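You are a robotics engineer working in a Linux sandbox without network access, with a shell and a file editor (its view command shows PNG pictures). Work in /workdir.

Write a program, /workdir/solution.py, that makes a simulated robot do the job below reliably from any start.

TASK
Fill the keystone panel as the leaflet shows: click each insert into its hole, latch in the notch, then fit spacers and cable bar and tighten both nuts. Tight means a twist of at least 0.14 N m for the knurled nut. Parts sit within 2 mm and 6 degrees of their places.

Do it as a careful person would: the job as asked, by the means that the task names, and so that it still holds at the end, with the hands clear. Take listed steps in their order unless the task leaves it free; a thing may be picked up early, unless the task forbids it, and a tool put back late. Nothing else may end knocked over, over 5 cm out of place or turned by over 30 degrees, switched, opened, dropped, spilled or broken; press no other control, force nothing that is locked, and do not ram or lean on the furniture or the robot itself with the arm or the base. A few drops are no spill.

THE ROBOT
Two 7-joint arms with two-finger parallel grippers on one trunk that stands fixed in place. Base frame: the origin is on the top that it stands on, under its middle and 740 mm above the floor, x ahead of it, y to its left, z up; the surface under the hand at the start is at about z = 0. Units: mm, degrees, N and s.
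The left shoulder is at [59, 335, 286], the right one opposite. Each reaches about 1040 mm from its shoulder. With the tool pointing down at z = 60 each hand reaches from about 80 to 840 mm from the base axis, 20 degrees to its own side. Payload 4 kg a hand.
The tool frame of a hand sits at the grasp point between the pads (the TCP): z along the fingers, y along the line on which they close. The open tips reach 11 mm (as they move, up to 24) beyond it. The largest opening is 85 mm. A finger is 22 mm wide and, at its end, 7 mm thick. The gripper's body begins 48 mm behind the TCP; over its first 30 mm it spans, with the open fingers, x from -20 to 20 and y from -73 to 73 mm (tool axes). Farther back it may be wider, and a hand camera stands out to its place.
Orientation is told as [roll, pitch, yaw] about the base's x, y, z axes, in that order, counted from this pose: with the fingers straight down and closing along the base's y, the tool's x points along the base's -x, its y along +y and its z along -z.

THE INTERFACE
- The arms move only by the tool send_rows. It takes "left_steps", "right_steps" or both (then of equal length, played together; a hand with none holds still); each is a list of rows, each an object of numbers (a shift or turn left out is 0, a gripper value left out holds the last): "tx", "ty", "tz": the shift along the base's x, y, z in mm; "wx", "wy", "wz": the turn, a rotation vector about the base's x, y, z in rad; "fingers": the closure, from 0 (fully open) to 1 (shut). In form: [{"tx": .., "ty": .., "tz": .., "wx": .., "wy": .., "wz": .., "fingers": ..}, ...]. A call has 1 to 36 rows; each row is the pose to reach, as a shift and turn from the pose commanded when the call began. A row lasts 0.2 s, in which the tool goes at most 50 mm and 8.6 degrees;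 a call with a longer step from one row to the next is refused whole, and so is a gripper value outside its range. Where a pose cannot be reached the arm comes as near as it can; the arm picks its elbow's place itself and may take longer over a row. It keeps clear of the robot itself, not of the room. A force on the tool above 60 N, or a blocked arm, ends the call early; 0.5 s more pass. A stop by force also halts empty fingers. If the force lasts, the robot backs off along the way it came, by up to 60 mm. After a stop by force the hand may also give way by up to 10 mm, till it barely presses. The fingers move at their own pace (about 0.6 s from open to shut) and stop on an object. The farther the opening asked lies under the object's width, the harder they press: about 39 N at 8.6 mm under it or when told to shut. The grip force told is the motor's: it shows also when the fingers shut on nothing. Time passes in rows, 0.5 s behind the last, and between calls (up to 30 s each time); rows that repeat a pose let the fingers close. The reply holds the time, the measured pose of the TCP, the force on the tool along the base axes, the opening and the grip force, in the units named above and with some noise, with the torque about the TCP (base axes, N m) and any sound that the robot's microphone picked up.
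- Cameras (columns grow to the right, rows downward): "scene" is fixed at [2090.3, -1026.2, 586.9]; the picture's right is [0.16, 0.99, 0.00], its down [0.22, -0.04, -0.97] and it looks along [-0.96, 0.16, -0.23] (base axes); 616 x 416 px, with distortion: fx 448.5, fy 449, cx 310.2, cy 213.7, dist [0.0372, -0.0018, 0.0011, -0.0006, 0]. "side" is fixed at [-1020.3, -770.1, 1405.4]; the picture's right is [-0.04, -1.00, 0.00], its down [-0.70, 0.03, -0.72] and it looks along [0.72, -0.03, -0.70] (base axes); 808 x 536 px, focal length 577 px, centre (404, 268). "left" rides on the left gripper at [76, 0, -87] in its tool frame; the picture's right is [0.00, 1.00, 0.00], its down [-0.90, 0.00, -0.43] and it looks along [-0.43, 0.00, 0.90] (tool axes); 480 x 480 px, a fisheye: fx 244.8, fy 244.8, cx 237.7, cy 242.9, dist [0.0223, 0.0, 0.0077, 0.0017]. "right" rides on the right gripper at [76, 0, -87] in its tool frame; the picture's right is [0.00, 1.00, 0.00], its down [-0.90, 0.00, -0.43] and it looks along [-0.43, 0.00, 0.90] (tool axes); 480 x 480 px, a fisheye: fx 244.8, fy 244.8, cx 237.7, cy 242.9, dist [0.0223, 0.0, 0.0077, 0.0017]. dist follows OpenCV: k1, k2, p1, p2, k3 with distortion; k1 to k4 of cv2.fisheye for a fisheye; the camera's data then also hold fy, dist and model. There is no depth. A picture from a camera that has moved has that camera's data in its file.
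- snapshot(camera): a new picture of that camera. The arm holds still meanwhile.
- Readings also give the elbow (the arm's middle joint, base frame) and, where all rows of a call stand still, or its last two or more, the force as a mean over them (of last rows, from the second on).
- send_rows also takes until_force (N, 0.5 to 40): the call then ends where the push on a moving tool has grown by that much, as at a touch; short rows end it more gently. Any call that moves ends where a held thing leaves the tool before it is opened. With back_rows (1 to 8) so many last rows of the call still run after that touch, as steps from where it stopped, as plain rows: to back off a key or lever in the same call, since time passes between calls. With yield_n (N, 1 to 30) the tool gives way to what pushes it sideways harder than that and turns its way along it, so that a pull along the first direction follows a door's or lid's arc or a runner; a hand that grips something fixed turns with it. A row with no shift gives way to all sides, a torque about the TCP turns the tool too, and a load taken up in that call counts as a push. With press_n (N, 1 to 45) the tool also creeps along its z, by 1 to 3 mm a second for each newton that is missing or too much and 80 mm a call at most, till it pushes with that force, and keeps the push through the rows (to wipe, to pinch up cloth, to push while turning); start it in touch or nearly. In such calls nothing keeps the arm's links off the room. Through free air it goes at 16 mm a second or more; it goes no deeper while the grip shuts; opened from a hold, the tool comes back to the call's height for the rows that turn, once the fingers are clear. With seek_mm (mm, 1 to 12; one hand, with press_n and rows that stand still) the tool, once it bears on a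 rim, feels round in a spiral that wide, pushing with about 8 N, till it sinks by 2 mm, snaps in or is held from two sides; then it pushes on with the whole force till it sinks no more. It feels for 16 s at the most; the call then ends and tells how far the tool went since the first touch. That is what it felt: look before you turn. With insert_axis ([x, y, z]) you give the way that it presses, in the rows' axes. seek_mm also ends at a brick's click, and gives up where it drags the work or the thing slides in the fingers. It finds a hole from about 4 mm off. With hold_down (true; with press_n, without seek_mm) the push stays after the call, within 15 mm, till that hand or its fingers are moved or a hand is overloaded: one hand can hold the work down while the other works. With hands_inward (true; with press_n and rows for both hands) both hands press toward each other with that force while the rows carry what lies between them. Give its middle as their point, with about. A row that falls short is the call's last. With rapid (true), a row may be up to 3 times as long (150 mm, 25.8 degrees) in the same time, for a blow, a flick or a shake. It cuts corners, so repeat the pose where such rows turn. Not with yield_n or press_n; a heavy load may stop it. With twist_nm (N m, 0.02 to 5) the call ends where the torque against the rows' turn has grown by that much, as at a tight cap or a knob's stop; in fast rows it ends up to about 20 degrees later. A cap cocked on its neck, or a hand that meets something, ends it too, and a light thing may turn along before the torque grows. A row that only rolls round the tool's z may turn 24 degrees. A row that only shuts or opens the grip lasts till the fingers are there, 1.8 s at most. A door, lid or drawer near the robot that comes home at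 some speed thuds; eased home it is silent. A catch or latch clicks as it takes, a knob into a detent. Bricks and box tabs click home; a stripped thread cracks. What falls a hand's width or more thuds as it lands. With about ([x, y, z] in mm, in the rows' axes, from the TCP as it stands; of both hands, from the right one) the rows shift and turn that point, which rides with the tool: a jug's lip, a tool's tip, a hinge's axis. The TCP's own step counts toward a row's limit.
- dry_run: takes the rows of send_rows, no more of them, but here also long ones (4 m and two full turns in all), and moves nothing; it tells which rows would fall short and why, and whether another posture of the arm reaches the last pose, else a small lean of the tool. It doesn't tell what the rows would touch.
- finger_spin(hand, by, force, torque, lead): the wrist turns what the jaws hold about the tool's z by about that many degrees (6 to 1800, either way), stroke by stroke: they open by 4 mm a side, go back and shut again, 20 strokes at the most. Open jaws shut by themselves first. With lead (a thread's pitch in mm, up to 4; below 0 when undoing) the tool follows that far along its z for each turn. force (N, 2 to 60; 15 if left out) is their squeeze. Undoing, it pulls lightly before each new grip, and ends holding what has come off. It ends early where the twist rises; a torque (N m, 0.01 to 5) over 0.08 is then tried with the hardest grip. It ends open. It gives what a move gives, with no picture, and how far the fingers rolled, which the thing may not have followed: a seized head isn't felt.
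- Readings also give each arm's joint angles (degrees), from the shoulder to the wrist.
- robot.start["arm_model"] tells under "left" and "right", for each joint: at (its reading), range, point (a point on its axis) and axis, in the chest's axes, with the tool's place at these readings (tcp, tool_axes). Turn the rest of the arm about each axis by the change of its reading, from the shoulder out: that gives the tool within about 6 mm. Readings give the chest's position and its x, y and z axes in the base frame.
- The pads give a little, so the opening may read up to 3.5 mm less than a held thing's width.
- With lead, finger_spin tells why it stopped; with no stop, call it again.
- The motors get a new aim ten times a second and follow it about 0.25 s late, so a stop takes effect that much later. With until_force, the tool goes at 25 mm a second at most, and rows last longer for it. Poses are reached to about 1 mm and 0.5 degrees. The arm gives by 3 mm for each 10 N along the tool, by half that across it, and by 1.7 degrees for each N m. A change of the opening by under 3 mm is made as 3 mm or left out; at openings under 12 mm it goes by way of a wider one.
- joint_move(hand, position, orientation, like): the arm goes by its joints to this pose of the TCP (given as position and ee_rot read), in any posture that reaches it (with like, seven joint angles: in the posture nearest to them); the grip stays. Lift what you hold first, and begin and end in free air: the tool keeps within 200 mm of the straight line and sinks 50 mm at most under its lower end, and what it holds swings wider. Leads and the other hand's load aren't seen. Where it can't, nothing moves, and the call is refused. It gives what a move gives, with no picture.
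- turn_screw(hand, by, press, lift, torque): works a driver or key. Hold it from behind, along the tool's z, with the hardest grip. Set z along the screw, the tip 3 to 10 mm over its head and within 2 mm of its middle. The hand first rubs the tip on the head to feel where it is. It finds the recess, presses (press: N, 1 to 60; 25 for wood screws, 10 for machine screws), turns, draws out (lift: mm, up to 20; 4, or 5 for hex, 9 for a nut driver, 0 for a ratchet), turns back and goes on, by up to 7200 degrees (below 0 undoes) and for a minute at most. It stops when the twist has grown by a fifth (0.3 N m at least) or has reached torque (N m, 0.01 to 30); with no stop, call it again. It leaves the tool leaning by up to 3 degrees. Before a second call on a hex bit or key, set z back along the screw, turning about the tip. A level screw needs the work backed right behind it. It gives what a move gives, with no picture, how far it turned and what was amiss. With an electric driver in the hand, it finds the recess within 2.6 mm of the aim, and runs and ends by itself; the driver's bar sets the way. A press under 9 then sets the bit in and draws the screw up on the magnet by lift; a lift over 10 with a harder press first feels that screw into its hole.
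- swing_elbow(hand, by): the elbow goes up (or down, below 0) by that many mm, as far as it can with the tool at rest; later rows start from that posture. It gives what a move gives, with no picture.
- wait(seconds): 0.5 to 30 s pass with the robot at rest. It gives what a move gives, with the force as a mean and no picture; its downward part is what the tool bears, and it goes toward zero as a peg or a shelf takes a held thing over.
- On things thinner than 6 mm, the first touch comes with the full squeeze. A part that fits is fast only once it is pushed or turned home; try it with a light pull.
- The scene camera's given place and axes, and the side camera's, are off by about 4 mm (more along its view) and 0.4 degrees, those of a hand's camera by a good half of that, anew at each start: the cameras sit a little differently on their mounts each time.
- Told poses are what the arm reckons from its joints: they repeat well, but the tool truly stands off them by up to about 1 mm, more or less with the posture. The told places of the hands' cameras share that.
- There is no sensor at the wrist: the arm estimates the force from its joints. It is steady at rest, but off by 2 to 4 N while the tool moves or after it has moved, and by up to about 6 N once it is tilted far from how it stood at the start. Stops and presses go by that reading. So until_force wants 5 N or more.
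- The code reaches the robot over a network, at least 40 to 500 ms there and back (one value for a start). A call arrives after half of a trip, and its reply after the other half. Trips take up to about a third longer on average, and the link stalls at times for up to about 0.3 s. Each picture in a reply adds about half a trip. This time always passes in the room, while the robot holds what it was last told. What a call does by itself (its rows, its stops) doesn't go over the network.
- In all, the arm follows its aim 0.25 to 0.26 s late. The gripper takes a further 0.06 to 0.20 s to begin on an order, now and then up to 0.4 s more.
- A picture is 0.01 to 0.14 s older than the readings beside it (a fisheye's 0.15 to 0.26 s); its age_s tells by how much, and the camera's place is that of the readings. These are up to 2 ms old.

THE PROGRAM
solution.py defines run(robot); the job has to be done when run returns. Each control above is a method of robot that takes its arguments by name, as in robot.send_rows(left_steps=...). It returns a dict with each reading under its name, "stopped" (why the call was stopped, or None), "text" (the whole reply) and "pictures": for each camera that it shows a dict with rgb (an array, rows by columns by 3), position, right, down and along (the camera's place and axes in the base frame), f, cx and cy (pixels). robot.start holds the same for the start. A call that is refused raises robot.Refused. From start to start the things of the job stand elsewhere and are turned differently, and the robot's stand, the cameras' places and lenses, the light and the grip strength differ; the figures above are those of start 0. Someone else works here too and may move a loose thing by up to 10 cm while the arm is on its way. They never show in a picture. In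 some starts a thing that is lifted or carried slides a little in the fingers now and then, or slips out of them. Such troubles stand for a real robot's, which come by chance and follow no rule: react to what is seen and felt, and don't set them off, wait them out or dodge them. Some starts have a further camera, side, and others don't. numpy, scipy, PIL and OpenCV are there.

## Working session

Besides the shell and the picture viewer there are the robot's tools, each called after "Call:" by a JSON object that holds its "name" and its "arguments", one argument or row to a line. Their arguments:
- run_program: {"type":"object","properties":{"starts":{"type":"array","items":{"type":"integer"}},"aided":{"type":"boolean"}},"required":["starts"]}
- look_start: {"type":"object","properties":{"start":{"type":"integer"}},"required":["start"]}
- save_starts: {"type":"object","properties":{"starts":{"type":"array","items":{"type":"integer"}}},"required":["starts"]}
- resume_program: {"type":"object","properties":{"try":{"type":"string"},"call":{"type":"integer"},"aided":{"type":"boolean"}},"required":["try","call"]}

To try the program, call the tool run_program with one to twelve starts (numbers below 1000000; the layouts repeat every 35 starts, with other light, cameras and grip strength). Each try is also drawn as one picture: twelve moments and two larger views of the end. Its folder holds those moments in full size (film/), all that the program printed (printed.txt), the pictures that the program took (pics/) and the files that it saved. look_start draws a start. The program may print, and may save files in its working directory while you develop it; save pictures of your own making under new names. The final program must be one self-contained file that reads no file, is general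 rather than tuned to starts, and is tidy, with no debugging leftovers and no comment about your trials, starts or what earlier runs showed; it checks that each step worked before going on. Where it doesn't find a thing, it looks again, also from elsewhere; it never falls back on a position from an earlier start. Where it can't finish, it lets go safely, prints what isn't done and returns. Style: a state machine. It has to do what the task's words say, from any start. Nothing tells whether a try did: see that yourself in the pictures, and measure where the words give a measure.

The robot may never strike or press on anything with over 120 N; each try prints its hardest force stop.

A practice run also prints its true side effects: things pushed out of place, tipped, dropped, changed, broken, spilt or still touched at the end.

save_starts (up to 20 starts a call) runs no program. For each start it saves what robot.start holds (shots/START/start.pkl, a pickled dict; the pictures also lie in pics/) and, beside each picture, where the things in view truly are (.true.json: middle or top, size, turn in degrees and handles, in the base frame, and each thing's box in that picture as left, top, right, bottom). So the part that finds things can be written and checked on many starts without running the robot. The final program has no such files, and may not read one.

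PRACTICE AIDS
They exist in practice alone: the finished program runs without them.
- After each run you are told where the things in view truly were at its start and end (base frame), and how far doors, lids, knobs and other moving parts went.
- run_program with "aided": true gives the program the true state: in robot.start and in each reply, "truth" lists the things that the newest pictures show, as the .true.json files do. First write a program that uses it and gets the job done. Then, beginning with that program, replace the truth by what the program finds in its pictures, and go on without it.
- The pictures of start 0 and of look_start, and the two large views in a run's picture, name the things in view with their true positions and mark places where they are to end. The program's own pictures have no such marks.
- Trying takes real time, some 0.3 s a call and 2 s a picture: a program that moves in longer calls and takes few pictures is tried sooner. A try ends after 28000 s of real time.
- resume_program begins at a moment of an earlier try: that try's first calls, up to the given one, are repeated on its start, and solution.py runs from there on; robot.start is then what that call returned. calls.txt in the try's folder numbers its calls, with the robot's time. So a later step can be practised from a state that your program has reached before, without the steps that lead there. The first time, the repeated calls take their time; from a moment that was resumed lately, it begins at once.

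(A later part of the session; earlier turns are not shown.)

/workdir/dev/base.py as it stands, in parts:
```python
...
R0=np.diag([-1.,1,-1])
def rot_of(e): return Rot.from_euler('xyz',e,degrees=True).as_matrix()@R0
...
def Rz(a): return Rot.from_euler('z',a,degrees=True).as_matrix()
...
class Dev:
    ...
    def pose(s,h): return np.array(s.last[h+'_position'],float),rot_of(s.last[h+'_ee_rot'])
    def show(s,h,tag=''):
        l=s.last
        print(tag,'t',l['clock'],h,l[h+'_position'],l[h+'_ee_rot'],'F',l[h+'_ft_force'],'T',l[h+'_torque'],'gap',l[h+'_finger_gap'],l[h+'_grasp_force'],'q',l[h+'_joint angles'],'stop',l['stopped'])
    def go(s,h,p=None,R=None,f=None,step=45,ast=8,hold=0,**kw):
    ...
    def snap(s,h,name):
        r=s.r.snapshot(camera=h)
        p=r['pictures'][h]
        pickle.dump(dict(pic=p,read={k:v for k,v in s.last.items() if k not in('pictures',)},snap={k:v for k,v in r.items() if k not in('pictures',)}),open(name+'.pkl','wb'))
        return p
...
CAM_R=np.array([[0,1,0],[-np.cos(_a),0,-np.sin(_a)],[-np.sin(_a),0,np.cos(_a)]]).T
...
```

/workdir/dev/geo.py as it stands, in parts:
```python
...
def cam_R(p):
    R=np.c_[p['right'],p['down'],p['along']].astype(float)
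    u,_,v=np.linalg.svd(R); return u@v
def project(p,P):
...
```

View /workdir/pics/m.png

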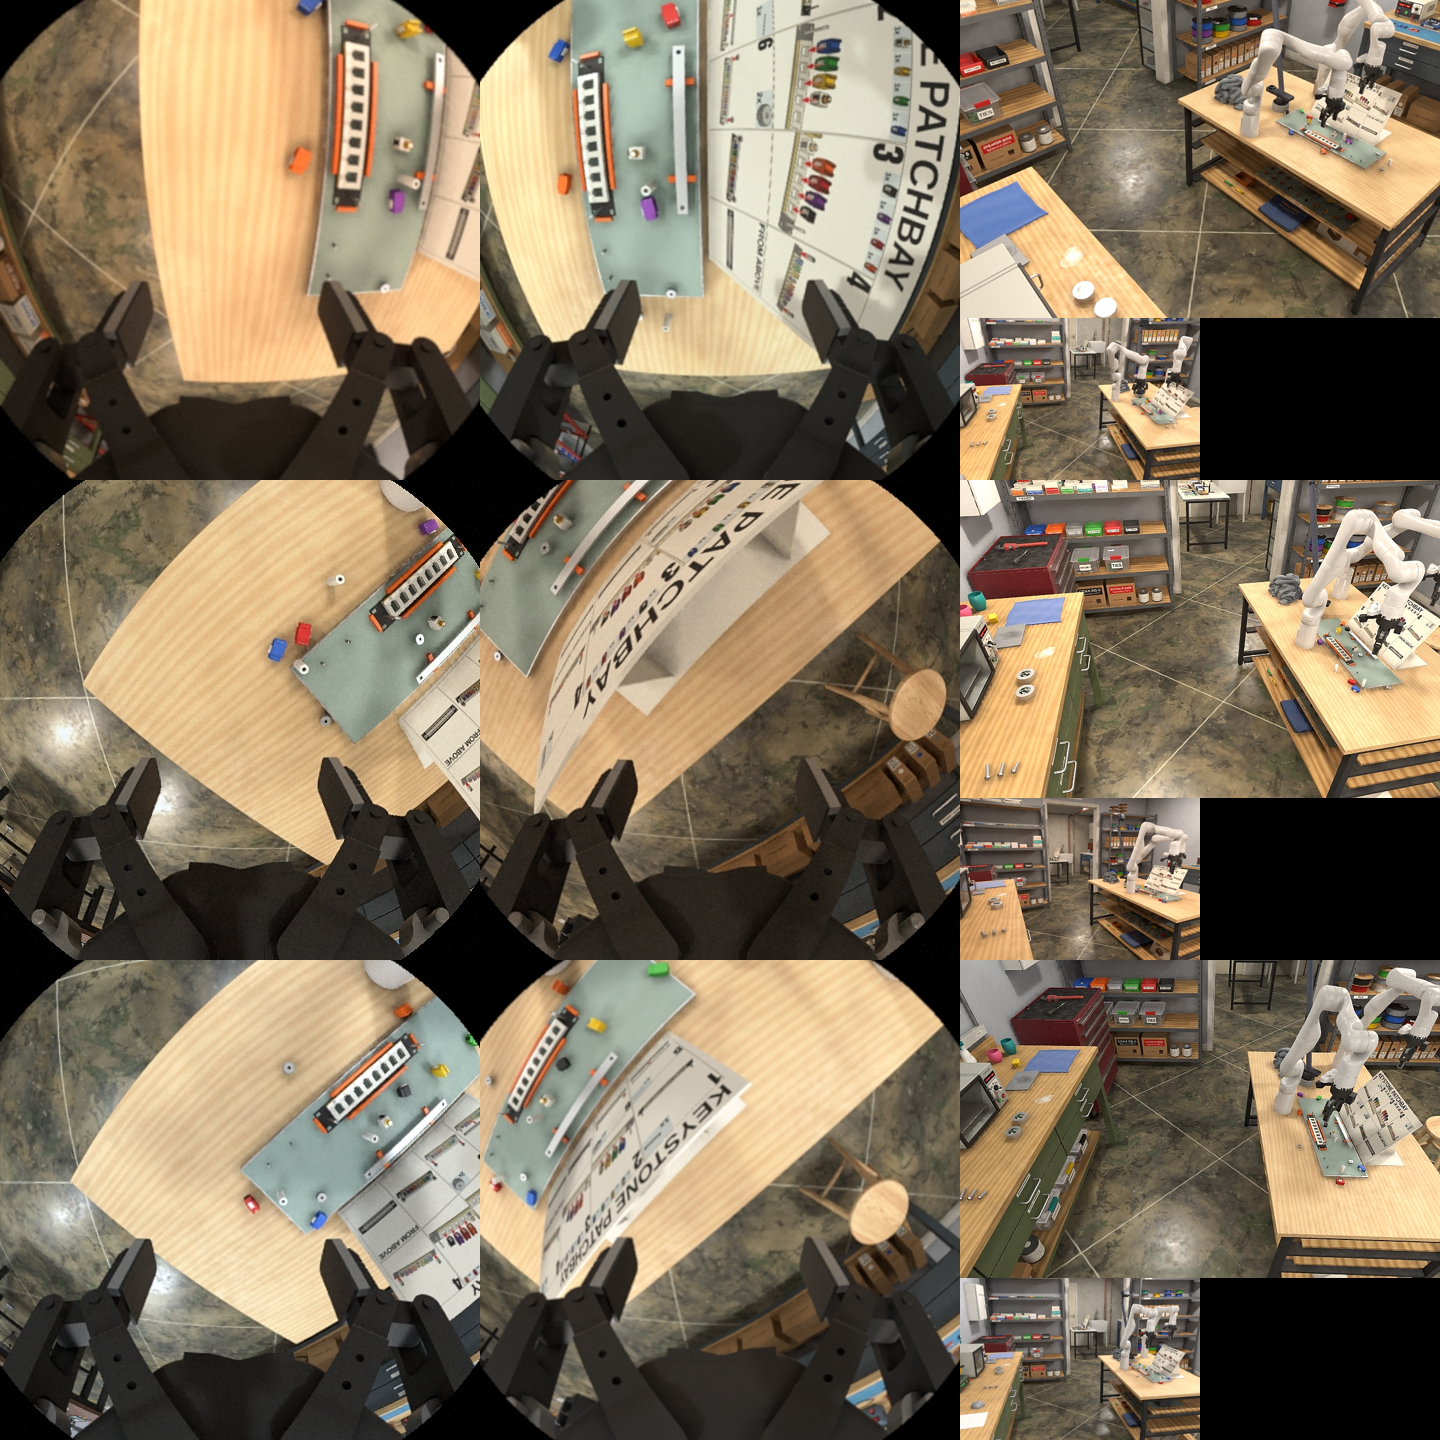

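View /workdir/pics/m2.png

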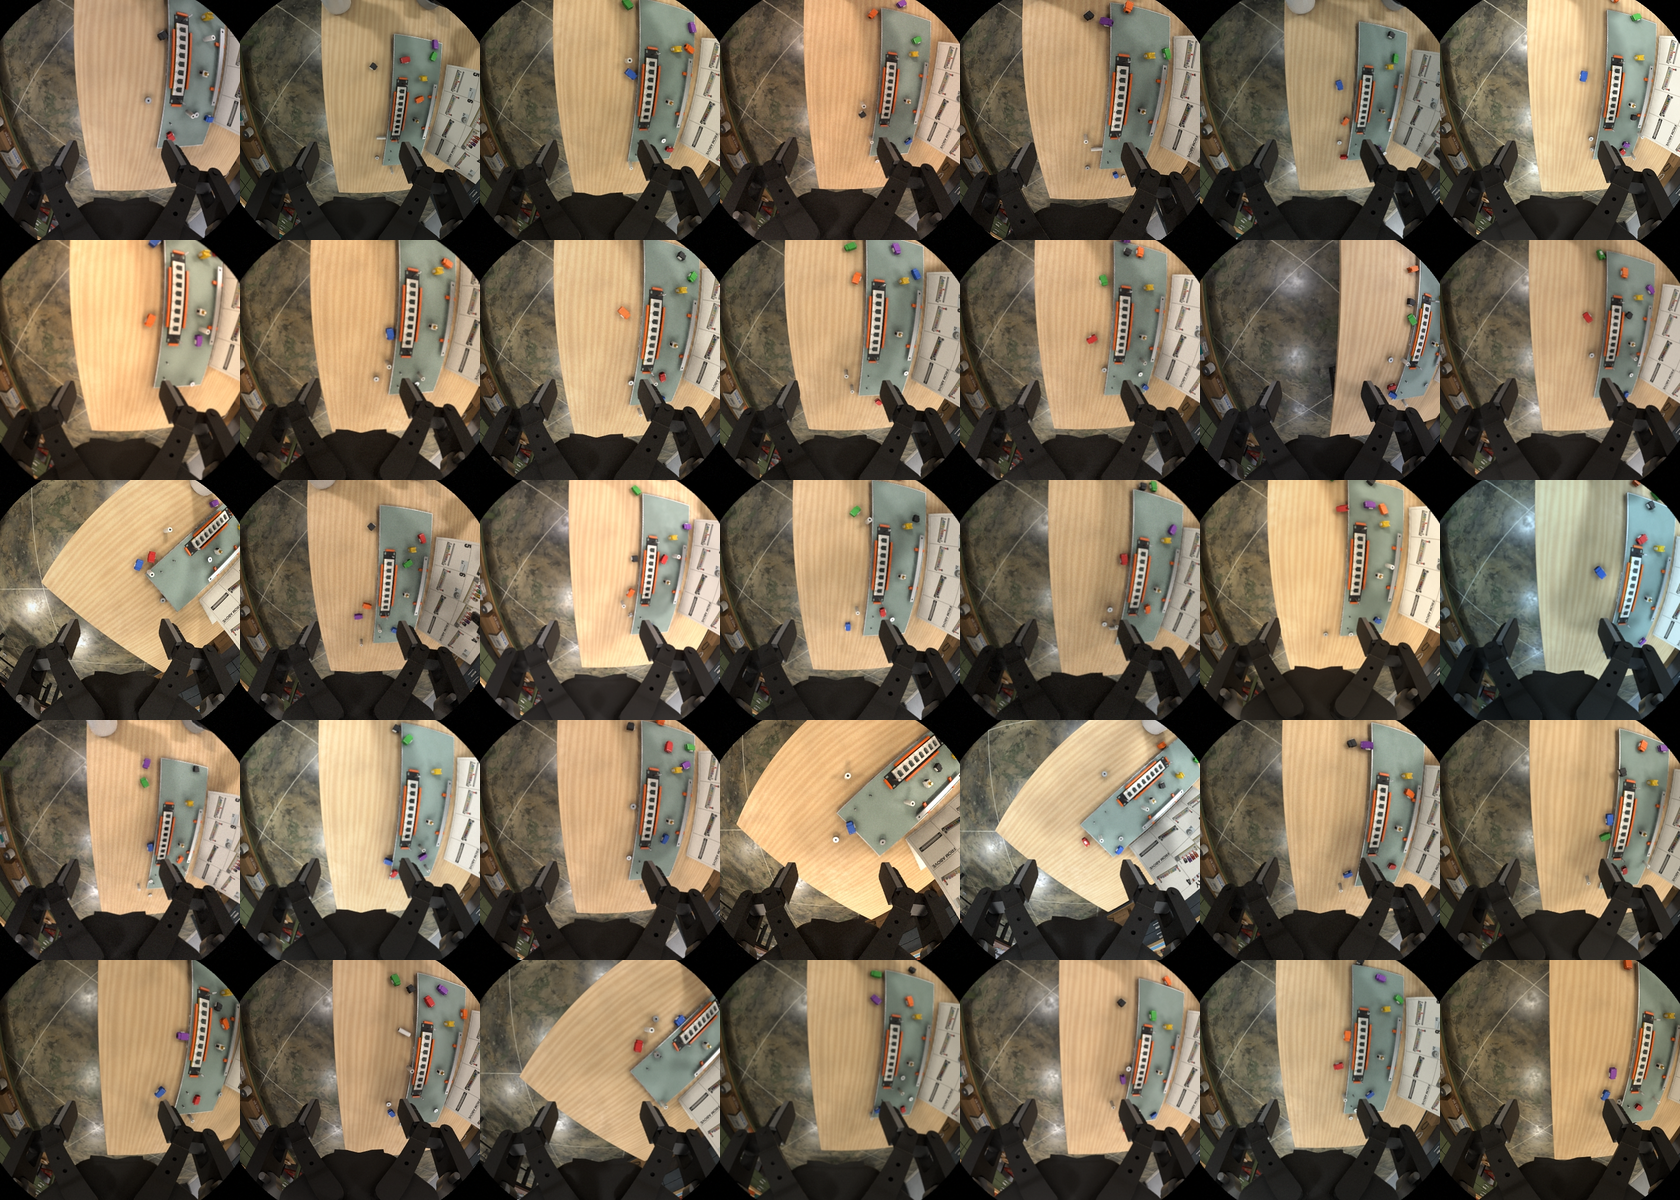

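```bash
cd /workdir; cat > dev/ba.py <<'E'
import pickle,sys,glob
sys.path.insert(0,'dev')
from geo import *
from base import *
from scipy.optimize import least_squares
from scipy.ndimage import map_coordinates,gaussian_filter1d
R='runs/005_start2/'
names=['pa0','pa1','pa2','pa3','pa4','pb0','pb1','pb2','pc0','pc1','pc2','blue1','blue2','blue3','blue4','coax0','coax3','coax5']
D=[pickle.load(open(R+n+'.pkl','rb')) for n in names]
for n,d in zip(names,D):
    p=d['pic'];r=d['read'];Rt=rot_of(r['right_ee_rot']);t=np.array(r['right_position'])
    print(n,np.round(Rt.T@(p['position']-t),2),np.round(np.degrees(Rot.from_matrix(CAM_R.T@Rt.T@cam_R(p)).as_rotvec()),2),p['age_s'])
def corr(p,m):
    q=dict(p);Rc=cam_R(p);q['position']=p['position']+Rc@m[:3];Rn=Rc@Rot.from_rotvec(np.radians(m[3:6])).as_matrix()
    q['right'],q['down'],q['along']=Rn.T;return q
def model(g):
    pitch,hw,y1,y0,yn,fl,f1,f0=g
    P=[];N=[]
    for i in range(8):
        x=(i-3.5)*pitch
        for y in(-4,0,4): P+=[[x-hw,y,0],[x+hw,y,0]];N+=[[-1,0,0],[1,0,0]]
        for a in(-4,0,4): P+=[[x+a,y1,0]];N+=[[0,1,0]]
        P+=[[x,yn,0]];N+=[[0,-1,0]]
        for a in(-5.7,5.7): P+=[[x+a,y0,0]];N+=[[0,-1,0]]
        for a in(-8,0,8): P+=[[x+a,f1,0]];N+=[[0,-1,0]]
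    for y in(-10,-6,6,10): P+=[[-fl,y,0],[fl,y,0]];N+=[[1,0,0],[-1,0,0]]
    return np.array(P,float),np.array(N,float)
x=np.array([0,0,0,0,0,0,470,-100,22,0, 24,7.3,8,-8,-10.5,100,15,-19.])
def world(x):
    P,N=model(x[10:18]);Rp=Rz(x[9]);return P@Rp.T+x[6:9],N@Rp.T
for it,rng in enumerate((7,5,3,2.5,2,2)):
    P,N=world(x);M=[]
    for d in D:
        p=corr(d['pic'],x[:6]);uv=project(p,P)
        T=np.cross(N,[0,0,1]);t=project(p,P+T*.1)-uv;n=np.c_[t[:,1],-t[:,0]];n/=np.linalg.norm(n,axis=1)[:,None]
        n*=np.sign(np.sum(n*(project(p,P+N*.1)-uv),1))[:,None]
        s=np.arange(-rng-1,rng+1.01,.25);S=uv[:,None]+n[:,None]*s[None,:,None]
        G=d['pic']['rgb'].astype(float).mean(2)
        pr=map_coordinates(G,[S[...,1],S[...,0]],order=3,mode='constant');gr=gaussian_filter1d(pr,2,axis=1,order=1)[:,4:-4]*4;s=s[4:-4]
        k=np.clip(gr.argmax(1),1,len(s)-2);i=np.arange(len(k));a,b,c=gr[i,k-1],gr[i,k],gr[i,k+1]
        off=s[k]+.25*np.clip(.5*(a-c)/np.minimum(a-2*b+c,-1e-6),-1,1)
        ok=(b>20)&(uv[:,1]<275)&(uv[:,1]>10)&(np.hypot(*(uv-240).T)<230)
        M.append((ok,uv+n*off[:,None],n))
    def res(x,split=False):
        P,N=world(x);r=[np.sum((project(corr(d['pic'],x[:6]),P)-m)*n,1)[ok] for d,(ok,m,n) in zip(D,M)]
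        return r if split else np.concatenate(r+[[x[17]+19,(x[12]+x[13])*10]])
    x=least_squares(res,x,loss='soft_l1',f_scale=.3).x
    print(np.round(x,2),np.median(np.abs(res(x))))
P,N=world(x)
for n,d,(ok,m,nn) in zip(names,D,M):
    if ok.sum()<30: continue
    p=corr(d['pic'],x[:6])
    def r2(y): return np.sum((project(p,(P-x[6:9])@Rz(y[3]).T+x[6:9]+y[:3])-m)*nn,1)[ok]
    o=least_squares(r2,np.zeros(4),loss='soft_l1',f_scale=.3)
    print(n,ok.sum(),np.round(o.x,2),round(np.median(np.abs(o.fun)),3))
np.save('dev/mount2.npy',x[:6])
E
python3 dev/ba.py
```

```text
pa0 [ 75.13  -0.71 -88.04] [ 0.09  0.07 -0.11] 0.203
pa1 [ 75.03  -1.32 -87.7 ] [ 0.01  0.07 -0.02] 0.191
pa2 [ 75.22  -1.15 -87.63] [0.01 0.08 0.08] 0.206
pa3 [ 75.38  -1.05 -87.76] [0.09 0.07 0.1 ] 0.191
pa4 [ 75.18  -1.05 -87.37] [0.01 0.04 0.1 ] 0.193
pb0 [ 76.54  -0.19 -87.5 ] [-0.04 -0.04  0.11] 0.216
pb1 [ 76.64   0.   -87.41] [-0.12  0.1  -0.44] 0.198
pb2 [ 76.14  -0.14 -87.83] [ 0.15  0.03 -0.03] 0.216
pc0 [ 75.2   -0.12 -87.6 ] [ 0.1  -0.02 -0.01] 0.197
pc1 [ 74.89   1.09 -88.46] [ 0.24 -0.05  0.01] 0.212
pc2 [ 75.15   0.68 -87.67] [ 0.03 -0.01 -0.01] 0.219
blue1 [ 75.19  -0.91 -87.65] [0.02 0.   0.02] 0.198
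blue2 [ 74.91  -0.14 -87.87] [ 0.11  0.04 -0.07] 0.196
blue3 [ 75.41   0.88 -87.38] [-0.02 -0.07  0.03] 0.199
blue4 [ 74.95  -0.53 -87.63] [ 0.07 -0.06  0.05] 0.214
coax0 [ 76.76  -0.53 -86.8 ] [-0.03  0.    0.07] 0.207
coax3 [ 74.54   0.43 -87.5 ] [ 0.06 -0.   -0.09] 0.222
coax5 [ 75.9   -0.56 -87.27] [ 0.05 -0.07  0.12] 0.197
[ 1.2500e+00 -3.6000e-01 -2.5400e+00 -6.0000e-02  4.0000e-02  4.0000e-02
  4.6965e+02 -1.0054e+02  2.3660e+01 -1.0000e-02  2.4000e+01  7.3500e+00
  8.1400e+00 -8.1400e+00 -1.0700e+01  1.0017e+02  1.5260e+01 -1.9000e+01] 0.23377756390671345
[ 1.1800e+00 -3.1000e-01 -2.6300e+00 -5.0000e-02  6.0000e-02  5.0000e-02
  4.6966e+02 -1.0048e+02  2.3730e+01 -1.0000e-02  2.4000e+01  7.3500e+00
  8.0700e+00 -8.0700e+00 -1.0780e+01  1.0015e+02  1.5180e+01 -1.9000e+01] 0.23045455054645264
[ 1.1900e+00 -3.1000e-01 -2.6300e+00 -6.0000e-02  6.0000e-02  5.0000e-02
  4.6966e+02 -1.0047e+02  2.3740e+01 -1.0000e-02  2.4000e+01  7.3500e+00
  8.0700e+00 -8.0700e+00 -1.0780e+01  1.0015e+02  1.5180e+01 -1.9000e+01] 0.23016351896375845
[ 1.1900e+00 -3.1000e-01 -2.6300e+00 -6.0000e-02  6.0000e-02  5.0000e-02
  4.6966e+02 -1.0047e+02  2.3740e+01 -1.0000e-02  2.4000e+01  7.3500e+00
  8.0700e+00 -8.0700e+00 -1.0780e+01  1.0015e+02  1.5180e+01 -1.9000e+01] 0.23002633182531676
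[ 1.1900e+00 -3.1000e-01 -2.6300e+00 -6.0000e-02  6.0000e-02  5.0000e-02
  4.6966e+02 -1.0047e+02  2.3740e+01 -1.0000e-02  2.4000e+01  7.3500e+00
  8.0700e+00 -8.0700e+00 -1.0780e+01  1.0015e+02  1.5180e+01 -1.9000e+01] 0.23001734958376904
[ 1.1900e+00 -3.1000e-01 -2.6300e+00 -6.0000e-02  6.0000e-02  5.0000e-02
  4.6966e+02 -1.0047e+02  2.3740e+01 -1.0000e-02  2.4000e+01  7.3500e+00
  8.0700e+00 -8.0700e+00 -1.0780e+01  1.0015e+02  1.5180e+01 -1.9000e+01] 0.2300163186747815
pa0 128 [-0.18  0.4   0.63  0.15] 0.163
pa1 128 [-0.43  0.06  0.14  0.14] 0.138
pa2 128 [-0.19 -0.25  0.06 -0.05] 0.158
pa3 128 [-0.17  0.12 -0.1   0.05] 0.139
pa4 128 [-0.33 -0.25 -0.81  0.01] 0.111
pb0 128 [ 0.02  0.12 -0.16  0.03] 0.126
pb1 73 [ 0.11  0.73 -0.4   0.52] 0.088
pc0 94 [0.49 0.68 0.14 0.03] 0.127
pc1 75 [-0.01 -0.24  0.61 -0.  ] 0.132
blue1 115 [-0.06 -0.05  0.03  0.1 ] 0.077
blue2 120 [0.1  0.16 0.39 0.07] 0.116
blue3 92 [ 0.2  -0.01 -0.13 -0.09] 0.149
blue4 128 [ 0.07 -0.08  0.16  0.04] 0.13
coax0 93 [-0.68 -0.46 -0.99  0.01] 0.101
coax3 64 [-0.26 -0.09 -0.2  -0.02] 0.099
coax5 101 [ 0.33 -0.23 -0.49 -0.21] 0.137
```

```bash
cd /workdir; cat > dev/e3.py <<'E'
def run(robot):
    d=Dev(robot)
    h='right'
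    def cam(tag):
        p=d.snap(h,tag);t,R=d.pose(h);print('   cam',tag,p['position'],np.round(R.T@(p['position']-t),2))
    def wait(s=.5):
        d.last=robot.wait(seconds=s);d.show(h,'  wait')
    d.go('left',[500,210,400])
    d.go('left',[350,450,400])
    d.go(h,[450,-150,200],Rz(-90)@R0); d.show(h); cam('s0'); cam('s1'); wait(); cam('s2'); wait(2); cam('s3')
    d.go(h,[440,-100,100],Rz(-180)@R0); d.show(h); cam('s4'); wait(); cam('s5'); wait(2); cam('s6')
    d.go(h,[450,-270,60],Rz(-180)@R0); d.show(h)
    for f in (0.3,0.5,0.6,0.65,0.7,0.8,0.9,1.0):
        d.go(h,f=f); d.show(h,f'f{f}')
        if f in(0.5,0.7,1.0): d.snap(h,f'fing{f}')
    for f in (1.0,0.75,0.6,0.3,0.0):
        d.go(h,[450,-270,35],f=f,hold=3)
        d.go(h,[450,-270,0],step=3,until_force=6); d.show(h,f'touch{f}'); print(d.last['text'].split('\n')[0:1],[ (k,v) for k,v in d.last.items() if not k.startswith(('left_','right_','chest','text','pictures'))])
        wait()
        d.go(h,[450,-270,40]); d.show(h)
    d.go(h,[450,-270,120],f=0.5)
    d.go(h,[330,-26,100],Rz(-168)@R0); wait(); cam('y0')
    d.go(h,[330,-26,60]); wait(); cam('y1')
E
cat dev/base.py dev/e3.py > solution.py
```

```text
(no output)
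```

Call:
{"name": "run_program", "arguments": {
  "starts": [2]
}}

```text
start 2: the program ran to its end; ended at 71 s after 54 calls; force stops 0; side effects: none; picture: runs/006_start2/film.png
truly, at the start (base frame, mm): bar spacer middle [383.0, -172.0, 20.0], turned -6.0 degrees; bar spacer middle [755.0, -130.0, 34.0], turned -53.0 degrees; cable bar middle [470.0, 36.0, 26.0], turned 0.0 degrees; panel jack middle [422.0, -160.0, 9.0], turned 46.0 degrees; panel jack middle [204.0, -171.0, 9.0], turned -152.0 degrees; panel jack middle [330.0, -26.0, 31.0], turned 12.0 degrees; coax coupler middle [498.0, -26.0, 31.0], turned -5.0 degrees; panel jack middle [316.0, 30.0, 23.0], turned -120.0 degrees; panel jack middle [694.0, 32.0, 23.0], turned -110.0 degrees; panel jack middle [241.0, 41.0, 23.0], turned -168.0 degrees; blanking insert middle [125.0, -103.0, 9.0], turned -129.0 degrees; knurled nut middle [647.0, -12.0, 22.0], turned -130.0 degrees; knurled nut middle [771.0, 24.0, 8.0], turned 77.0 degrees; keystone panel leaflet middle [470.0, 193.0, 133.0], turned -1.0 degrees; keystone panel middle [470.0, -100.0, 41.0], turned 0.0 degrees; panel work board middle [470.0, -38.0, 14.0], turned 0.0 degrees
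truly, at the end (base frame, mm): bar spacer middle [383.0, -172.0, 20.0], turned -6.0 degrees; bar spacer middle [755.0, -130.0, 34.0], turned -53.0 degrees; cable bar middle [470.0, 36.0, 26.0], turned 0.0 degrees; panel jack middle [422.0, -160.0, 9.0], turned 46.0 degrees; panel jack middle [204.0, -171.0, 9.0], turned -152.0 degrees; panel jack middle [330.0, -26.0, 31.0], turned 12.0 degrees; coax coupler middle [498.0, -26.0, 31.0], turned -5.0 degrees; panel jack middle [316.0, 30.0, 23.0], turned -120.0 degrees; panel jack middle [694.0, 32.0, 23.0], turned -110.0 degrees; panel jack middle [241.0, 41.0, 23.0], turned -168.0 degrees; blanking insert middle [125.0, -103.0, 9.0], turned -129.0 degrees; knurled nut middle [647.0, -12.0, 22.0], turned -130.0 degrees; knurled nut middle [771.0, 24.0, 8.0], turned 77.0 degrees; panel work board middle [470.0, -38.0, 14.0], turned 0.0 degrees; keystone panel middle [470.0, -100.0, 41.0], turned 0.0 degrees; keystone panel leaflet middle [470.0, 193.0, 133.0], turned -1.0 degrees
ight hand): the force on the tool changed by as much as was asked; the commanded pose now lies on the row's line, as far along as the tool got
['clock: 55.1'] [('stopped', "stopped in row 8 (right hand): the force on the tool changed by as much as was asked; the commanded pose now lies on the row's line, as far along as the tool got"), ('clock', 55.1), ("right joints allow a turn about the tool's z of", [230.0, -250.0]), ('stopped in row 8 (right hand)', "the force on the tool changed by as much as was asked; the commanded pose now lies on the row's line, as far along as the tool got")]
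  wait t 56.3 right [450.1, -270.5, 19.0] [-0.1, 0.0, -179.9] F [0.8, -1.0, 1.0] T [0.14, 0.07, -0.06] gap 60.0 0.4 q [1.7, 39.4, -9.6, 116.3, 14.0, 25.4, -21.7] stop None
 t 57.2 right [449.8, -269.6, 39.7] [-0.1, 0.1, -179.9] F [0.2, -1.0, 0.2] T [0.22, 0.06, 0.08] gap 60.0 0.0 q [0.9, 36.6, -10.7, 115.9, 13.2, 28.6, -21.0] stop None
touch0.0 t 61.5 right [450.6, -269.8, 11.3] [0.0, 0.0, -179.9] F [0.4, 0.4, 2.2] T [0.01, 0.21, 0.02] gap 85.3 0.4 q [2.3, 40.4, -8.8, 116.4, 14.1, 24.1, -21.9] stop stopped in row 11 (right hand): the force on the tool changed by as much as was asked; the commanded pose now lies on the row's line, as far along as the tool got
['clock: 61.5'] [('stopped', "stopped in row 11 (right hand): the force on the tool changed by as much as was asked; the commanded pose now lies on the row's line, as far along as the tool got"), ('clock', 61.5), ("right joints allow a turn about the tool's z of", [230.0, -250.0]), ('stopped in row 11 (right hand)', "the force on the tool changed by as much as was asked; the commanded pose now lies on the row's line, as far along as the tool got")]
  wait t 62.7 right [450.6, -269.9, 11.3] [0.0, 0.1, -179.9] F [0.4, 0.5, 2.0] T [0.02, 0.24, 0.04] gap 84.7 0.1 q [2.3, 40.4, -8.9, 116.4, 14.1, 24.1, -21.8] stop None
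 t 63.6 right [449.2, -270.4, 39.8] [-0.1, 0.2, -179.9] F [1.1, -0.9, 0.6] T [0.22, 0.19, -0.14] gap 84.7 0.0 q [1.0, 36.5, -10.4, 116.1, 12.9, 28.3, -20.8] stop None
  wait t 68.0 right [330.0, -26.8, 99.4] [0.0, -0.3, -168.1] F [1.1, -1.0, 0.4] T [0.19, 0.1, -0.04] gap 42.3 0.0 q [36.9, 30.8, -15.6, 110.6, 12.0, 40.4, -47.7] stop None
   cam y0 [403.9 -11.6 187. ] [ 74.99   0.37 -87.99]
  wait t 70.3 right [329.8, -25.8, 60.7] [0.0, -0.2, -168.1] F [1.3, -1.5, 0.9] T [0.26, 0.22, 0.13] gap 42.3 0.1 q [38.5, 35.3, -13.6, 112.4, 13.7, 34.0, -49.3] stop None
   cam y1 [403.8 -10.6 148.1] [ 75.24   0.39 -87.66]
```

```bash
cd /workdir; cat runs/006_start2/printed.txt | cut -c1-330
```

```text
 t 8.2 right [450.2, -149.7, 199.9] [0.2, -0.3, -90.2] F [-0.7, -0.4, 1.0] T [0.09, -0.02, 0.04] gap 85.3 0.1 q [-2.6, 28.3, -40.3, 97.9, 20.9, 61.4, 45.3] stop None
   cam s0 [449.3 -74.  287.1] [ 75.24  -0.86 -87.6 ]
   cam s1 [449.2 -74.1 287.1] [ 75.14  -0.96 -87.6 ]
  wait t 10.0 right [450.1, -149.7, 199.8] [0.2, -0.3, -90.0] F [-0.5, -0.8, 0.8] T [0.21, 0.07, 0.04] gap 85.3 0.0 q [-2.8, 28.3, -40.5, 98.0, 20.9, 61.4, 45.5] stop None
   cam s2 [449.3 -74.2 287.2] [ 75.04  -0.49 -87.8 ]
  wait t 13.0 right [450.1, -149.7, 199.8] [0.2, -0.3, -90.0] F [-0.4, -0.8, 0.9] T [0.22, 0.07, 0.05] gap 85.3 0.1 q [-2.8, 28.3, -40.5, 98.0, 20.9, 61.4, 45.5] stop None
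   cam s3 [449.3 -74.2 287.2] [ 75.04  -0.49 -87.8 ]
 t 16.5 right [439.5, -100.2, 100.1] [-0.1, 0.4, 179.8] F [0.9, -1.8, 0.0] T [0.49, 0.09, 0.06] gap 85.3 0.1 q [22.2, 33.7, -13.1, 103.9, 10.9, 43.2, -41.3] stop None
   cam s4 [ 514.3 -101.1  188.8] [ 75.42   0.48 -88.18]
  wait t 18.0 right [439.7, -100.4, 100.4] [0.0, 0.4, 179.9] F [1.2, -1.4, 0.3] T [0.35, 0.13, 0.04] gap 85.3 0.0 q [22.1, 33.7, -13.2, 103.9, 10.9, 43.2, -41.2] stop None
   cam s5 [ 514.3 -101.   188.9] [ 75.22   0.47 -87.98]
  wait t 21.0 right [439.7, -100.4, 100.4] [0.0, 0.4, 179.9] F [1.2, -1.4, 0.3] T [0.35, 0.1, 0.01] gap 85.3 0.0 q [22.1, 33.7, -13.2, 103.9, 10.9, 43.2, -41.2] stop None
   cam s6 [ 514.3 -101.   188.9] [ 75.22   0.47 -87.98]
 t 23.6 right [450.7, -268.9, 60.6] [-0.1, -0.1, -179.9] F [0.1, -0.8, 0.3] T [0.21, 0.13, 0.01] gap 85.3 0.1 q [-0.3, 34.2, -12.4, 114.7, 12.8, 32.5, -20.8] stop None
f0.3 t 25.8 right [450.8, -270.0, 60.4] [-0.1, -0.1, -179.9] F [0.3, -0.9, -0.2] T [0.15, 0.09, 0.04] gap 59.2 0.0 q [-0.5, 34.2, -12.4, 114.7, 12.8, 32.4, -20.7] stop None
f0.5 t 27.1 right [450.7, -269.9, 60.3] [-0.1, -0.1, -179.9] F [0.3, -0.8, -0.2] T [0.15, 0.09, 0.05] gap 42.3 0.0 q [-0.4, 34.2, -12.4, 114.7, 12.8, 32.4, -20.7] stop None
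f0.6 t 28.5 right [450.7, -269.9, 60.3] [-0.1, -0.1, -179.9] F [0.3, -0.8, -0.2] T [0.14, 0.1, 0.05] gap 34.5 0.1 q [-0.4, 34.2, -12.4, 114.7, 12.8, 32.4, -20.7] stop None
f0.65 t 29.6 right [450.7, -269.9, 60.3] [-0.1, -0.1, -179.9] F [0.3, -0.9, -0.2] T [0.16, 0.09, 0.02] gap 30.4 0.0 q [-0.4, 34.2, -12.4, 114.7, 12.8, 32.4, -20.7] stop None
f0.7 t 30.7 right [450.7, -269.9, 60.2] [-0.1, -0.1, -179.9] F [0.1, -0.9, -0.1] T [0.18, 0.09, 0.03] gap 25.2 0.1 q [-0.4, 34.2, -12.4, 114.7, 12.8, 32.4, -20.7] stop None
f0.8 t 32.1 right [450.6, -269.9, 60.2] [-0.1, -0.1, -179.9] F [0.2, -0.8, -0.3] T [0.16, 0.06, 0.05] gap 17.1 0.1 q [-0.4, 34.2, -12.4, 114.7, 12.8, 32.4, -20.7] stop None
f0.9 t 33.2 right [450.6, -269.9, 60.1] [-0.1, -0.1, -179.9] F [0.2, -0.9, -0.2] T [0.15, 0.09, 0.05] gap 8.7 0.0 q [-0.4, 34.2, -12.4, 114.8, 12.8, 32.4, -20.7] stop None
f1.0 t 34.3 right [450.6, -269.9, 60.1] [-0.1, -0.1, -179.9] F [0.1, -1.0, -0.2] T [0.17, 0.06, 0.04] gap 0.0 38.7 q [-0.4, 34.2, -12.4, 114.8, 12.8, 32.4, -20.7] stop None
touch1.0 t 38.1 right [449.7, -269.6, 24.1] [-0.1, -0.1, -179.9] F [-0.7, -0.9, 1.4] T [0.08, -0.05, 0.04] gap 0.0 38.2 q [1.2, 38.7, -10.2, 116.1, 14.2, 26.4, -22.0] stop stopped in row 6 (right hand): the force on the tool changed by as much as was asked; the commanded pose now lies on the row's line, as far along as the tool 
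['clock: 38.1'] [('stopped', "stopped in row 6 (right hand): the force on the tool changed by as much as was asked; the commanded pose now lies on the row's line, as far along as the tool got"), ('clock', 38.1), ("right joints allow a turn about the tool's z of", [230.0, -250.0]), ('stopped in row 6 (right hand)', "the force on 
  wait t 39.3 right [449.8, -269.6, 24.1] [-0.1, -0.1, -179.9] F [-0.5, -0.8, 1.1] T [0.08, -0.04, 0.05] gap 0.0 38.6 q [1.2, 38.8, -10.3, 116.1, 14.2, 26.4, -22.0] stop None
 t 40.2 right [450.7, -270.7, 40.3] [-0.1, 0.0, -179.9] F [0.6, -0.8, 0.2] T [0.1, 0.01, -0.06] gap 0.0 38.5 q [0.5, 36.7, -11.1, 115.6, 13.6, 29.0, -21.3] stop None
touch0.75 t 43.5 right [449.8, -269.4, 24.3] [-0.1, -0.1, -179.9] F [0.8, -0.8, 2.0] T [0.39, 0.14, -0.04] gap 20.9 0.0 q [1.4, 38.7, -10.1, 116.1, 14.1, 26.4, -21.9] stop stopped in row 6 (right hand): the force on the tool changed by as much as was asked; the commanded pose now lies on the row's line, as far along as the tool 
['clock: 43.5'] [('stopped', "stopped in row 6 (right hand): the force on the tool changed by as much as was asked; the commanded pose now lies on the row's line, as far along as the tool got"), ('clock', 43.5), ("right joints allow a turn about the tool's z of", [230.0, -250.0]), ('stopped in row 6 (right hand)', "the force on 
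  wait t 44.7 right [449.9, -269.5, 24.3] [-0.1, -0.1, -179.9] F [1.1, -0.9, 1.9] T [0.39, 0.15, -0.03] gap 20.9 0.0 q [1.4, 38.7, -10.1, 116.1, 14.1, 26.4, -21.9] stop None
 t 45.8 right [449.9, -270.1, 39.9] [-0.1, 0.0, -179.9] F [1.9, -1.2, 0.1] T [0.17, 0.33, -0.16] gap 20.9 0.0 q [0.6, 36.6, -11.0, 115.7, 13.5, 28.8, -21.2] stop None
touch0.6 t 49.2 right [450.0, -269.6, 23.2] [-0.1, -0.1, -179.9] F [0.0, -0.4, 1.4] T [0.09, 0.04, 0.08] gap 33.9 0.0 q [1.5, 38.8, -9.9, 116.1, 14.0, 26.2, -21.8] stop stopped in row 6 (right hand): the force on the tool changed by as much as was asked; the commanded pose now lies on the row's line, as far along as the tool got
['clock: 49.2'] [('stopped', "stopped in row 6 (right hand): the force on the tool changed by as much as was asked; the commanded pose now lies on the row's line, as far along as the tool got"), ('clock', 49.2), ("right joints allow a turn about the tool's z of", [230.0, -250.0]), ('stopped in row 6 (right hand)', "the force on 
  wait t 50.4 right [450.2, -269.7, 23.3] [-0.1, 0.0, -179.9] F [0.2, -0.6, 1.1] T [0.09, 0.05, 0.06] gap 33.9 0.1 q [1.4, 38.8, -10.0, 116.1, 14.0, 26.2, -21.8] stop None
 t 51.3 right [449.6, -270.4, 39.6] [-0.1, 0.0, -179.9] F [0.6, -1.3, 0.3] T [0.4, 0.08, 0.02] gap 33.9 0.1 q [0.7, 36.6, -10.8, 115.8, 13.3, 28.6, -21.1] stop None
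touch0.3 t 55.1 right [449.9, -270.4, 19.0] [0.0, 0.0, -179.9] F [0.5, -0.9, 1.5] T [0.13, 0.06, -0.08] gap 60.0 0.4 q [1.7, 39.4, -9.5, 116.3, 14.0, 25.4, -21.8] stop stopped in row 8 (right hand): the force on the tool changed by as much as was asked; the commanded pose now lies on the row's line, as far along as the tool got
['clock: 55.1'] [('stopped', "stopped in row 8 (right hand): the force on the tool changed by as much as was asked; the commanded pose now lies on the row's line, as far along as the tool got"), ('clock', 55.1), ("right joints allow a turn about the tool's z of", [230.0, -250.0]), ('stopped in row 8 (right hand)', "the force on 
  wait t 56.3 right [450.1, -270.5, 19.0] [-0.1, 0.0, -179.9] F [0.8, -1.0, 1.0] T [0.14, 0.07, -0.06] gap 60.0 0.4 q [1.7, 39.4, -9.6, 116.3, 14.0, 25.4, -21.7] stop None
 t 57.2 right [449.8, -269.6, 39.7] [-0.1, 0.1, -179.9] F [0.2, -1.0, 0.2] T [0.22, 0.06, 0.08] gap 60.0 0.0 q [0.9, 36.6, -10.7, 115.9, 13.2, 28.6, -21.0] stop None
touch0.0 t 61.5 right [450.6, -269.8, 11.3] [0.0, 0.0, -179.9] F [0.4, 0.4, 2.2] T [0.01, 0.21, 0.02] gap 85.3 0.4 q [2.3, 40.4, -8.8, 116.4, 14.1, 24.1, -21.9] stop stopped in row 11 (right hand): the force on the tool changed by as much as was asked; the commanded pose now lies on the row's line, as far along as the tool got
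['clock: 61.5'] [('stopped', "stopped in row 11 (right hand): the force on the tool changed by as much as was asked; the commanded pose now lies on the row's line, as far along as the tool got"), ('clock', 61.5), ("right joints allow a turn about the tool's z of", [230.0, -250.0]), ('stopped in row 11 (right hand)', "the force o
  wait t 62.7 right [450.6, -269.9, 11.3] [0.0, 0.1, -179.9] F [0.4, 0.5, 2.0] T [0.02, 0.24, 0.04] gap 84.7 0.1 q [2.3, 40.4, -8.9, 116.4, 14.1, 24.1, -21.8] stop None
 t 63.6 right [449.2, -270.4, 39.8] [-0.1, 0.2, -179.9] F [1.1, -0.9, 0.6] T [0.22, 0.19, -0.14] gap 84.7 0.0 q [1.0, 36.5, -10.4, 116.1, 12.9, 28.3, -20.8] stop None
  wait t 68.0 right [330.0, -26.8, 99.4] [0.0, -0.3, -168.1] F [1.1, -1.0, 0.4] T [0.19, 0.1, -0.04] gap 42.3 0.0 q [36.9, 30.8, -15.6, 110.6, 12.0, 40.4, -47.7] stop None
   cam y0 [403.9 -11.6 187. ] [ 74.99   0.37 -87.99]
  wait t 70.3 right [329.8, -25.8, 60.7] [0.0, -0.2, -168.1] F [1.3, -1.5, 0.9] T [0.26, 0.22, 0.13] gap 42.3 0.1 q [38.5, 35.3, -13.6, 112.4, 13.7, 34.0, -49.3] stop None
   cam y1 [403.8 -10.6 148.1] [ 75.24   0.39 -87.66]
```

```bash
cd /workdir; python3 - <<'E'
import pickle,sys,glob
sys.path.insert(0,'dev')
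from geo import *
from base import *
from PIL import Image
A=[];b=[];rv=[]
for f in glob.glob('runs/005_start2/*.pkl')+glob.glob('runs/006_start2/*.pkl'):
    d=pickle.load(open(f,'rb'));p=d['pic'];r=d['read'];Rt=rot_of(r['right_ee_rot']);t=np.array(r['right_position'])
    A.append(np.c_[cam_R(p)@CAM_R.T,np.eye(3)]);b.append(p['position']-t);rv.append(np.degrees(Rot.from_matrix(CAM_R.T@Rt.T@cam_R(p)).as_rotvec()))
A=np.vstack(A);b=np.concatenate(b);x=np.linalg.lstsq(A,b,rcond=None)[0];print(x,np.median(np.abs(A@x-b)),np.median(rv,0))
for s in range(12):
    st=pickle.load(open(f'shots/{s}/start.pkl','rb'))
    for h in('right',):
        p=st['pictures'][h];Rt=rot_of(st[h+'_ee_rot']);t=np.array(st[h+'_position'])
        am=st['arm_model'][h];Ra=np.array(am['tool_axes']).T
        print(s,h,np.round(Rt.T@(p['position']-t),2),np.round(np.degrees(Rot.from_matrix(CAM_R.T@Ra.T@cam_R(p)).as_rotvec()),2),np.round(np.array(am['tcp'])+st['chest position']-t,2),p['f'],p['cx'],p['cy'],p['dist'])
L=lambda n:pickle.load(open('runs/006_start2/'+n+'.pkl','rb'))['pic']
ims=[L(n)['rgb'] for n in ('fing0.5','fing0.7','fing1.0','s6','y0','y1')]
Image.fromarray(np.vstack([np.hstack(ims[:3]),np.hstack(ims[3:])])).save('pics/m.png')
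E
```

```text
[ 7.57094955e+01  9.25015415e-03 -8.70675211e+01 -5.61208627e-01
 -5.58006767e-01  6.93613339e-01] 0.15049015272113309 [0.04689468 0.00082378 0.01503927]
0 right [ 75.3   -0.69 -87.6 ] [-0.1   0.07  0.02] [ 0.   0.1 -0.2] 244.8 237.7 242.9 [0.0223 0.     0.0077 0.0017]
1 right [ 76.25  -0.8  -87.73] [ 0.02  0.14 -0.01] [-0.3  0.1 -0.1] 244.8 237.7 242.9 [0.0223 0.     0.0077 0.0017]
2 right [ 76.15  -0.63 -87.93] [0.01 0.03 0.05] [0.  0.3 0.2] 244.8 237.7 242.9 [0.0223 0.     0.0077 0.0017]
3 right [ 75.2  -0.7 -87.8] [-0.    0.02 -0.04] [0.1 0.1 0.1] 244.8 237.7 242.9 [0.0223 0.     0.0077 0.0017]
4 right [ 75.5    0.89 -87.8 ] [ 0.03 -0.01  0.1 ] [-0.3  0.4 -0.2] 244.8 237.7 242.9 [0.0223 0.     0.0077 0.0017]
5 right [ 76.25  -0.37 -88.23] [ 0.09  0.   -0.03] [-0.  -0.1  0.1] 244.8 237.7 242.9 [0.0223 0.     0.0077 0.0017]
6 right [ 76.6   -0.27 -88.2 ] [-0.05 -0.03  0.03] [-0.1  0.1  0.3] 244.8 237.7 242.9 [0.0223 0.     0.0077 0.0017]
7 right [ 74.8    0.68 -88.4 ] [0.03 0.03 0.01] [ 0.3 -0.1  0.2] 244.8 237.7 242.9 [0.0223 0.     0.0077 0.0017]
8 right [ 74.9   -0.23 -88.  ] [ 0.06 -0.03 -0.09] [0.  0.  0.2] 244.8 237.7 242.9 [0.0223 0.     0.0077 0.0017]
9 right [ 76.7  -0.9 -88.2] [-0.03 -0.   -0.01] [-0.3  0.   0.1] 244.8 237.7 242.9 [0.0223 0.     0.0077 0.0017]
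10 right [ 76.2  -1.1 -88.3] [-0.06 -0.11 -0.01] [-0.2 -0.2  0.4] 244.8 237.7 242.9 [0.0223 0.     0.0077 0.0017]
11 right [ 76.15   0.5  -87.93] [ 0.04 -0.04  0.04] [-0.1  0.2 -0.1] 244.8 237.7 242.9 [0.0223 0.     0.0077 0.0017]
```

View /workdir/pics/m.png

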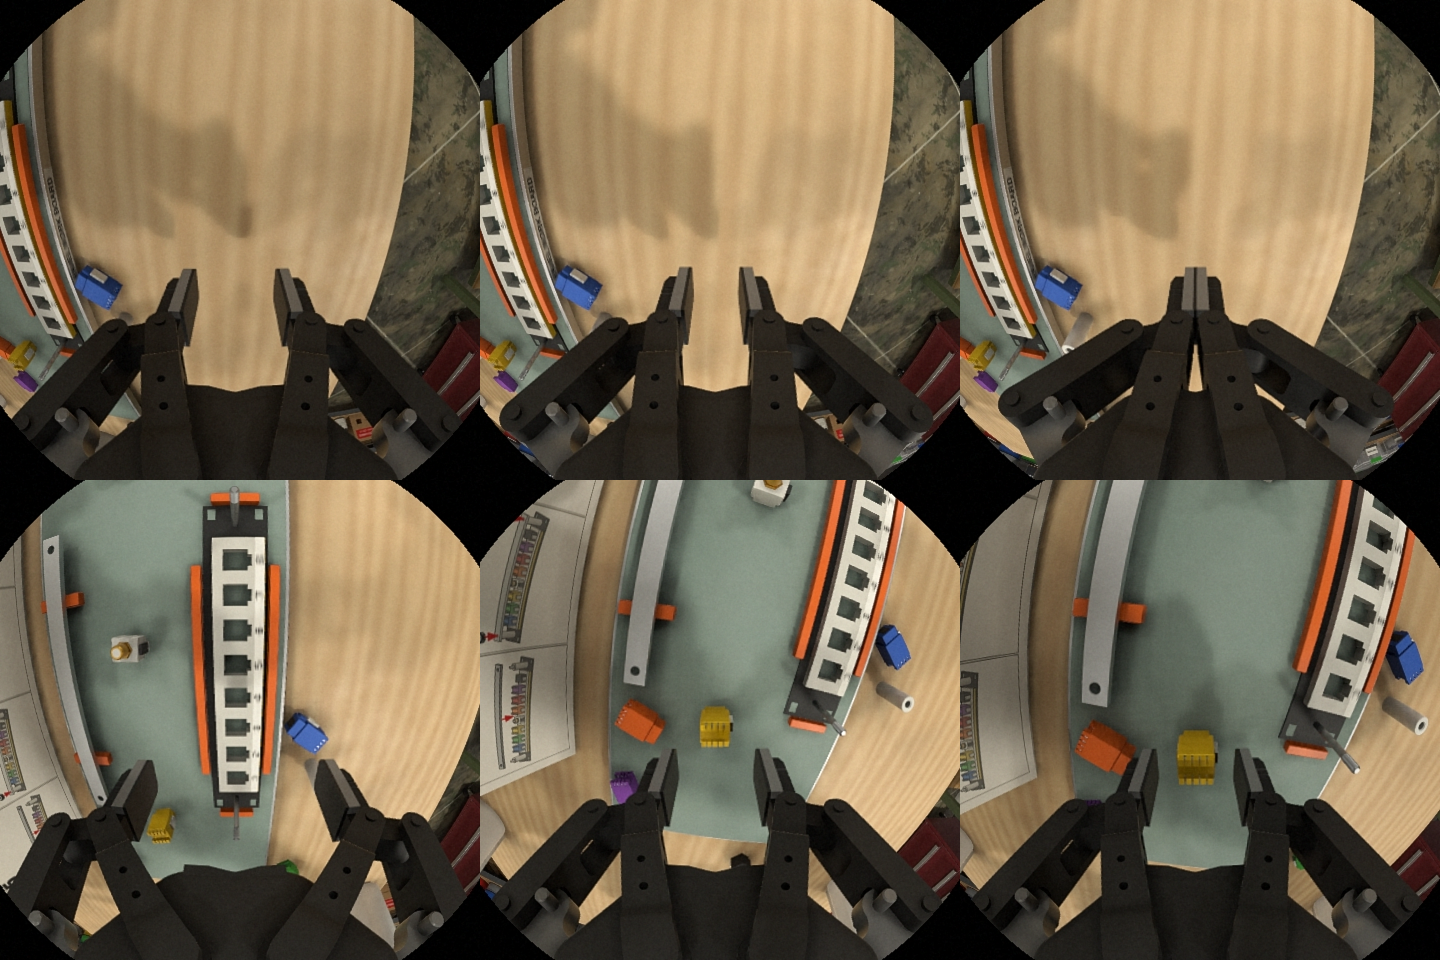

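```bash
cd /workdir; cat >> dev/base.py <<'E'
class Dev2(Dev):
    """tracks the commanded pose"""
    def __init__(s,robot,h='right'):
        Dev.__init__(s,robot); s.h=h; s.cp,s.cR=s.pose(h)
    def extra(s): return {k:v for k,v in s.last.items() if not k.startswith(('left','right','chest','text','pictures','truth','clock','stopped in'))}
    def sh(s,tag=''):
        l=s.last;h=s.h
        print(tag,'t',l['clock'],l[h+'_position'],l[h+'_ee_rot'],'F',l[h+'_ft_force'],'T',l[h+'_torque'],'gap',l[h+'_finger_gap'],l[h+'_grasp_force'],{k:(v[:230] if isinstance(v,str) else v) for k,v in s.extra().items() if v})
    def mv(s,p=None,R=None,f=None,step=45,ast=8,hold=0,tag=None,**kw):
        p=s.cp if p is None else np.array(p,float);R=s.cR if R is None else R
        d=p-s.cp;w=Rot.from_matrix(R@s.cR.T).as_rotvec()
        n=int(max(1,np.ceil(np.linalg.norm(d)/step),np.ceil(np.degrees(np.linalg.norm(w))/ast)));rows=[]
        for i in list(range(1,n+1))+[n]*hold:
            r=dict(zip(('tx','ty','tz','wx','wy','wz'),map(float,np.r_[d,w]*i/n)))
            if f is not None: r['fingers']=float(f)
            rows.append(r)
        s.last=s.r.send_rows(**{s.h+'_steps':rows},**kw)
        if s.last['stopped'] or 'press_n' in kw or 'yield_n' in kw: s.cp,s.cR=s.pose(s.h)
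        else: s.cp,s.cR=p,R
        if tag is not None: s.sh(tag)
    def fine(s,p,R,n=3):
        s.mv(p,R,hold=1)
        for i in range(n):
            mp,mR=s.pose(s.h);e=np.array(p)-mp;print('  err',np.round(e,2),np.round(np.degrees(Rot.from_matrix(R@mR.T).as_rotvec()),2))
            if np.abs(e).max()<.15: break
            s.mv(s.cp+e,R@mR.T@s.cR,hold=1)
    def wait(s,t=.5,tag='wait'): s.last=s.r.wait(seconds=t);s.sh(tag)
    def pic(s,name): return s.snap(s.h,name)
    def truth(s,*names):
        r=s.r.snapshot(camera=s.h)
        for t in r.get('truth',[]):
            if any(n in t['name'] for n in names): print('    TRUE',t['name'],t['centre'],t['yaw'],t['tilt'])
E
cat > dev/e4.py <<'E'
def run(robot):
    d=Dev2(robot)
    d.fine([330,-26,60],Rz(-168)@R0)
    d.mv(f=1,tag='grip'); d.pic('g0')
    d.mv([330,-26,110],tag='lift'); d.pic('g1')
    d.mv([434,-100,110],Rz(-180)@R0)
    d.fine([434,-100,75],Rz(-180)@R0); d.sh('hover'); d.pic('g2')
    for z in (71,70,69,68,67,66,65,64,63,62,61,60,59,58,57,56,55):
        d.mv([d.cp[0],d.cp[1],z],hold=2,tag=f'z{z}')
        if d.last['right_ft_force'][2]>30: break
    d.pic('g3')
    d.truth('jack','panel')
E
cat dev/base.py dev/e4.py > solution.py
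```

```text
(no output)
```

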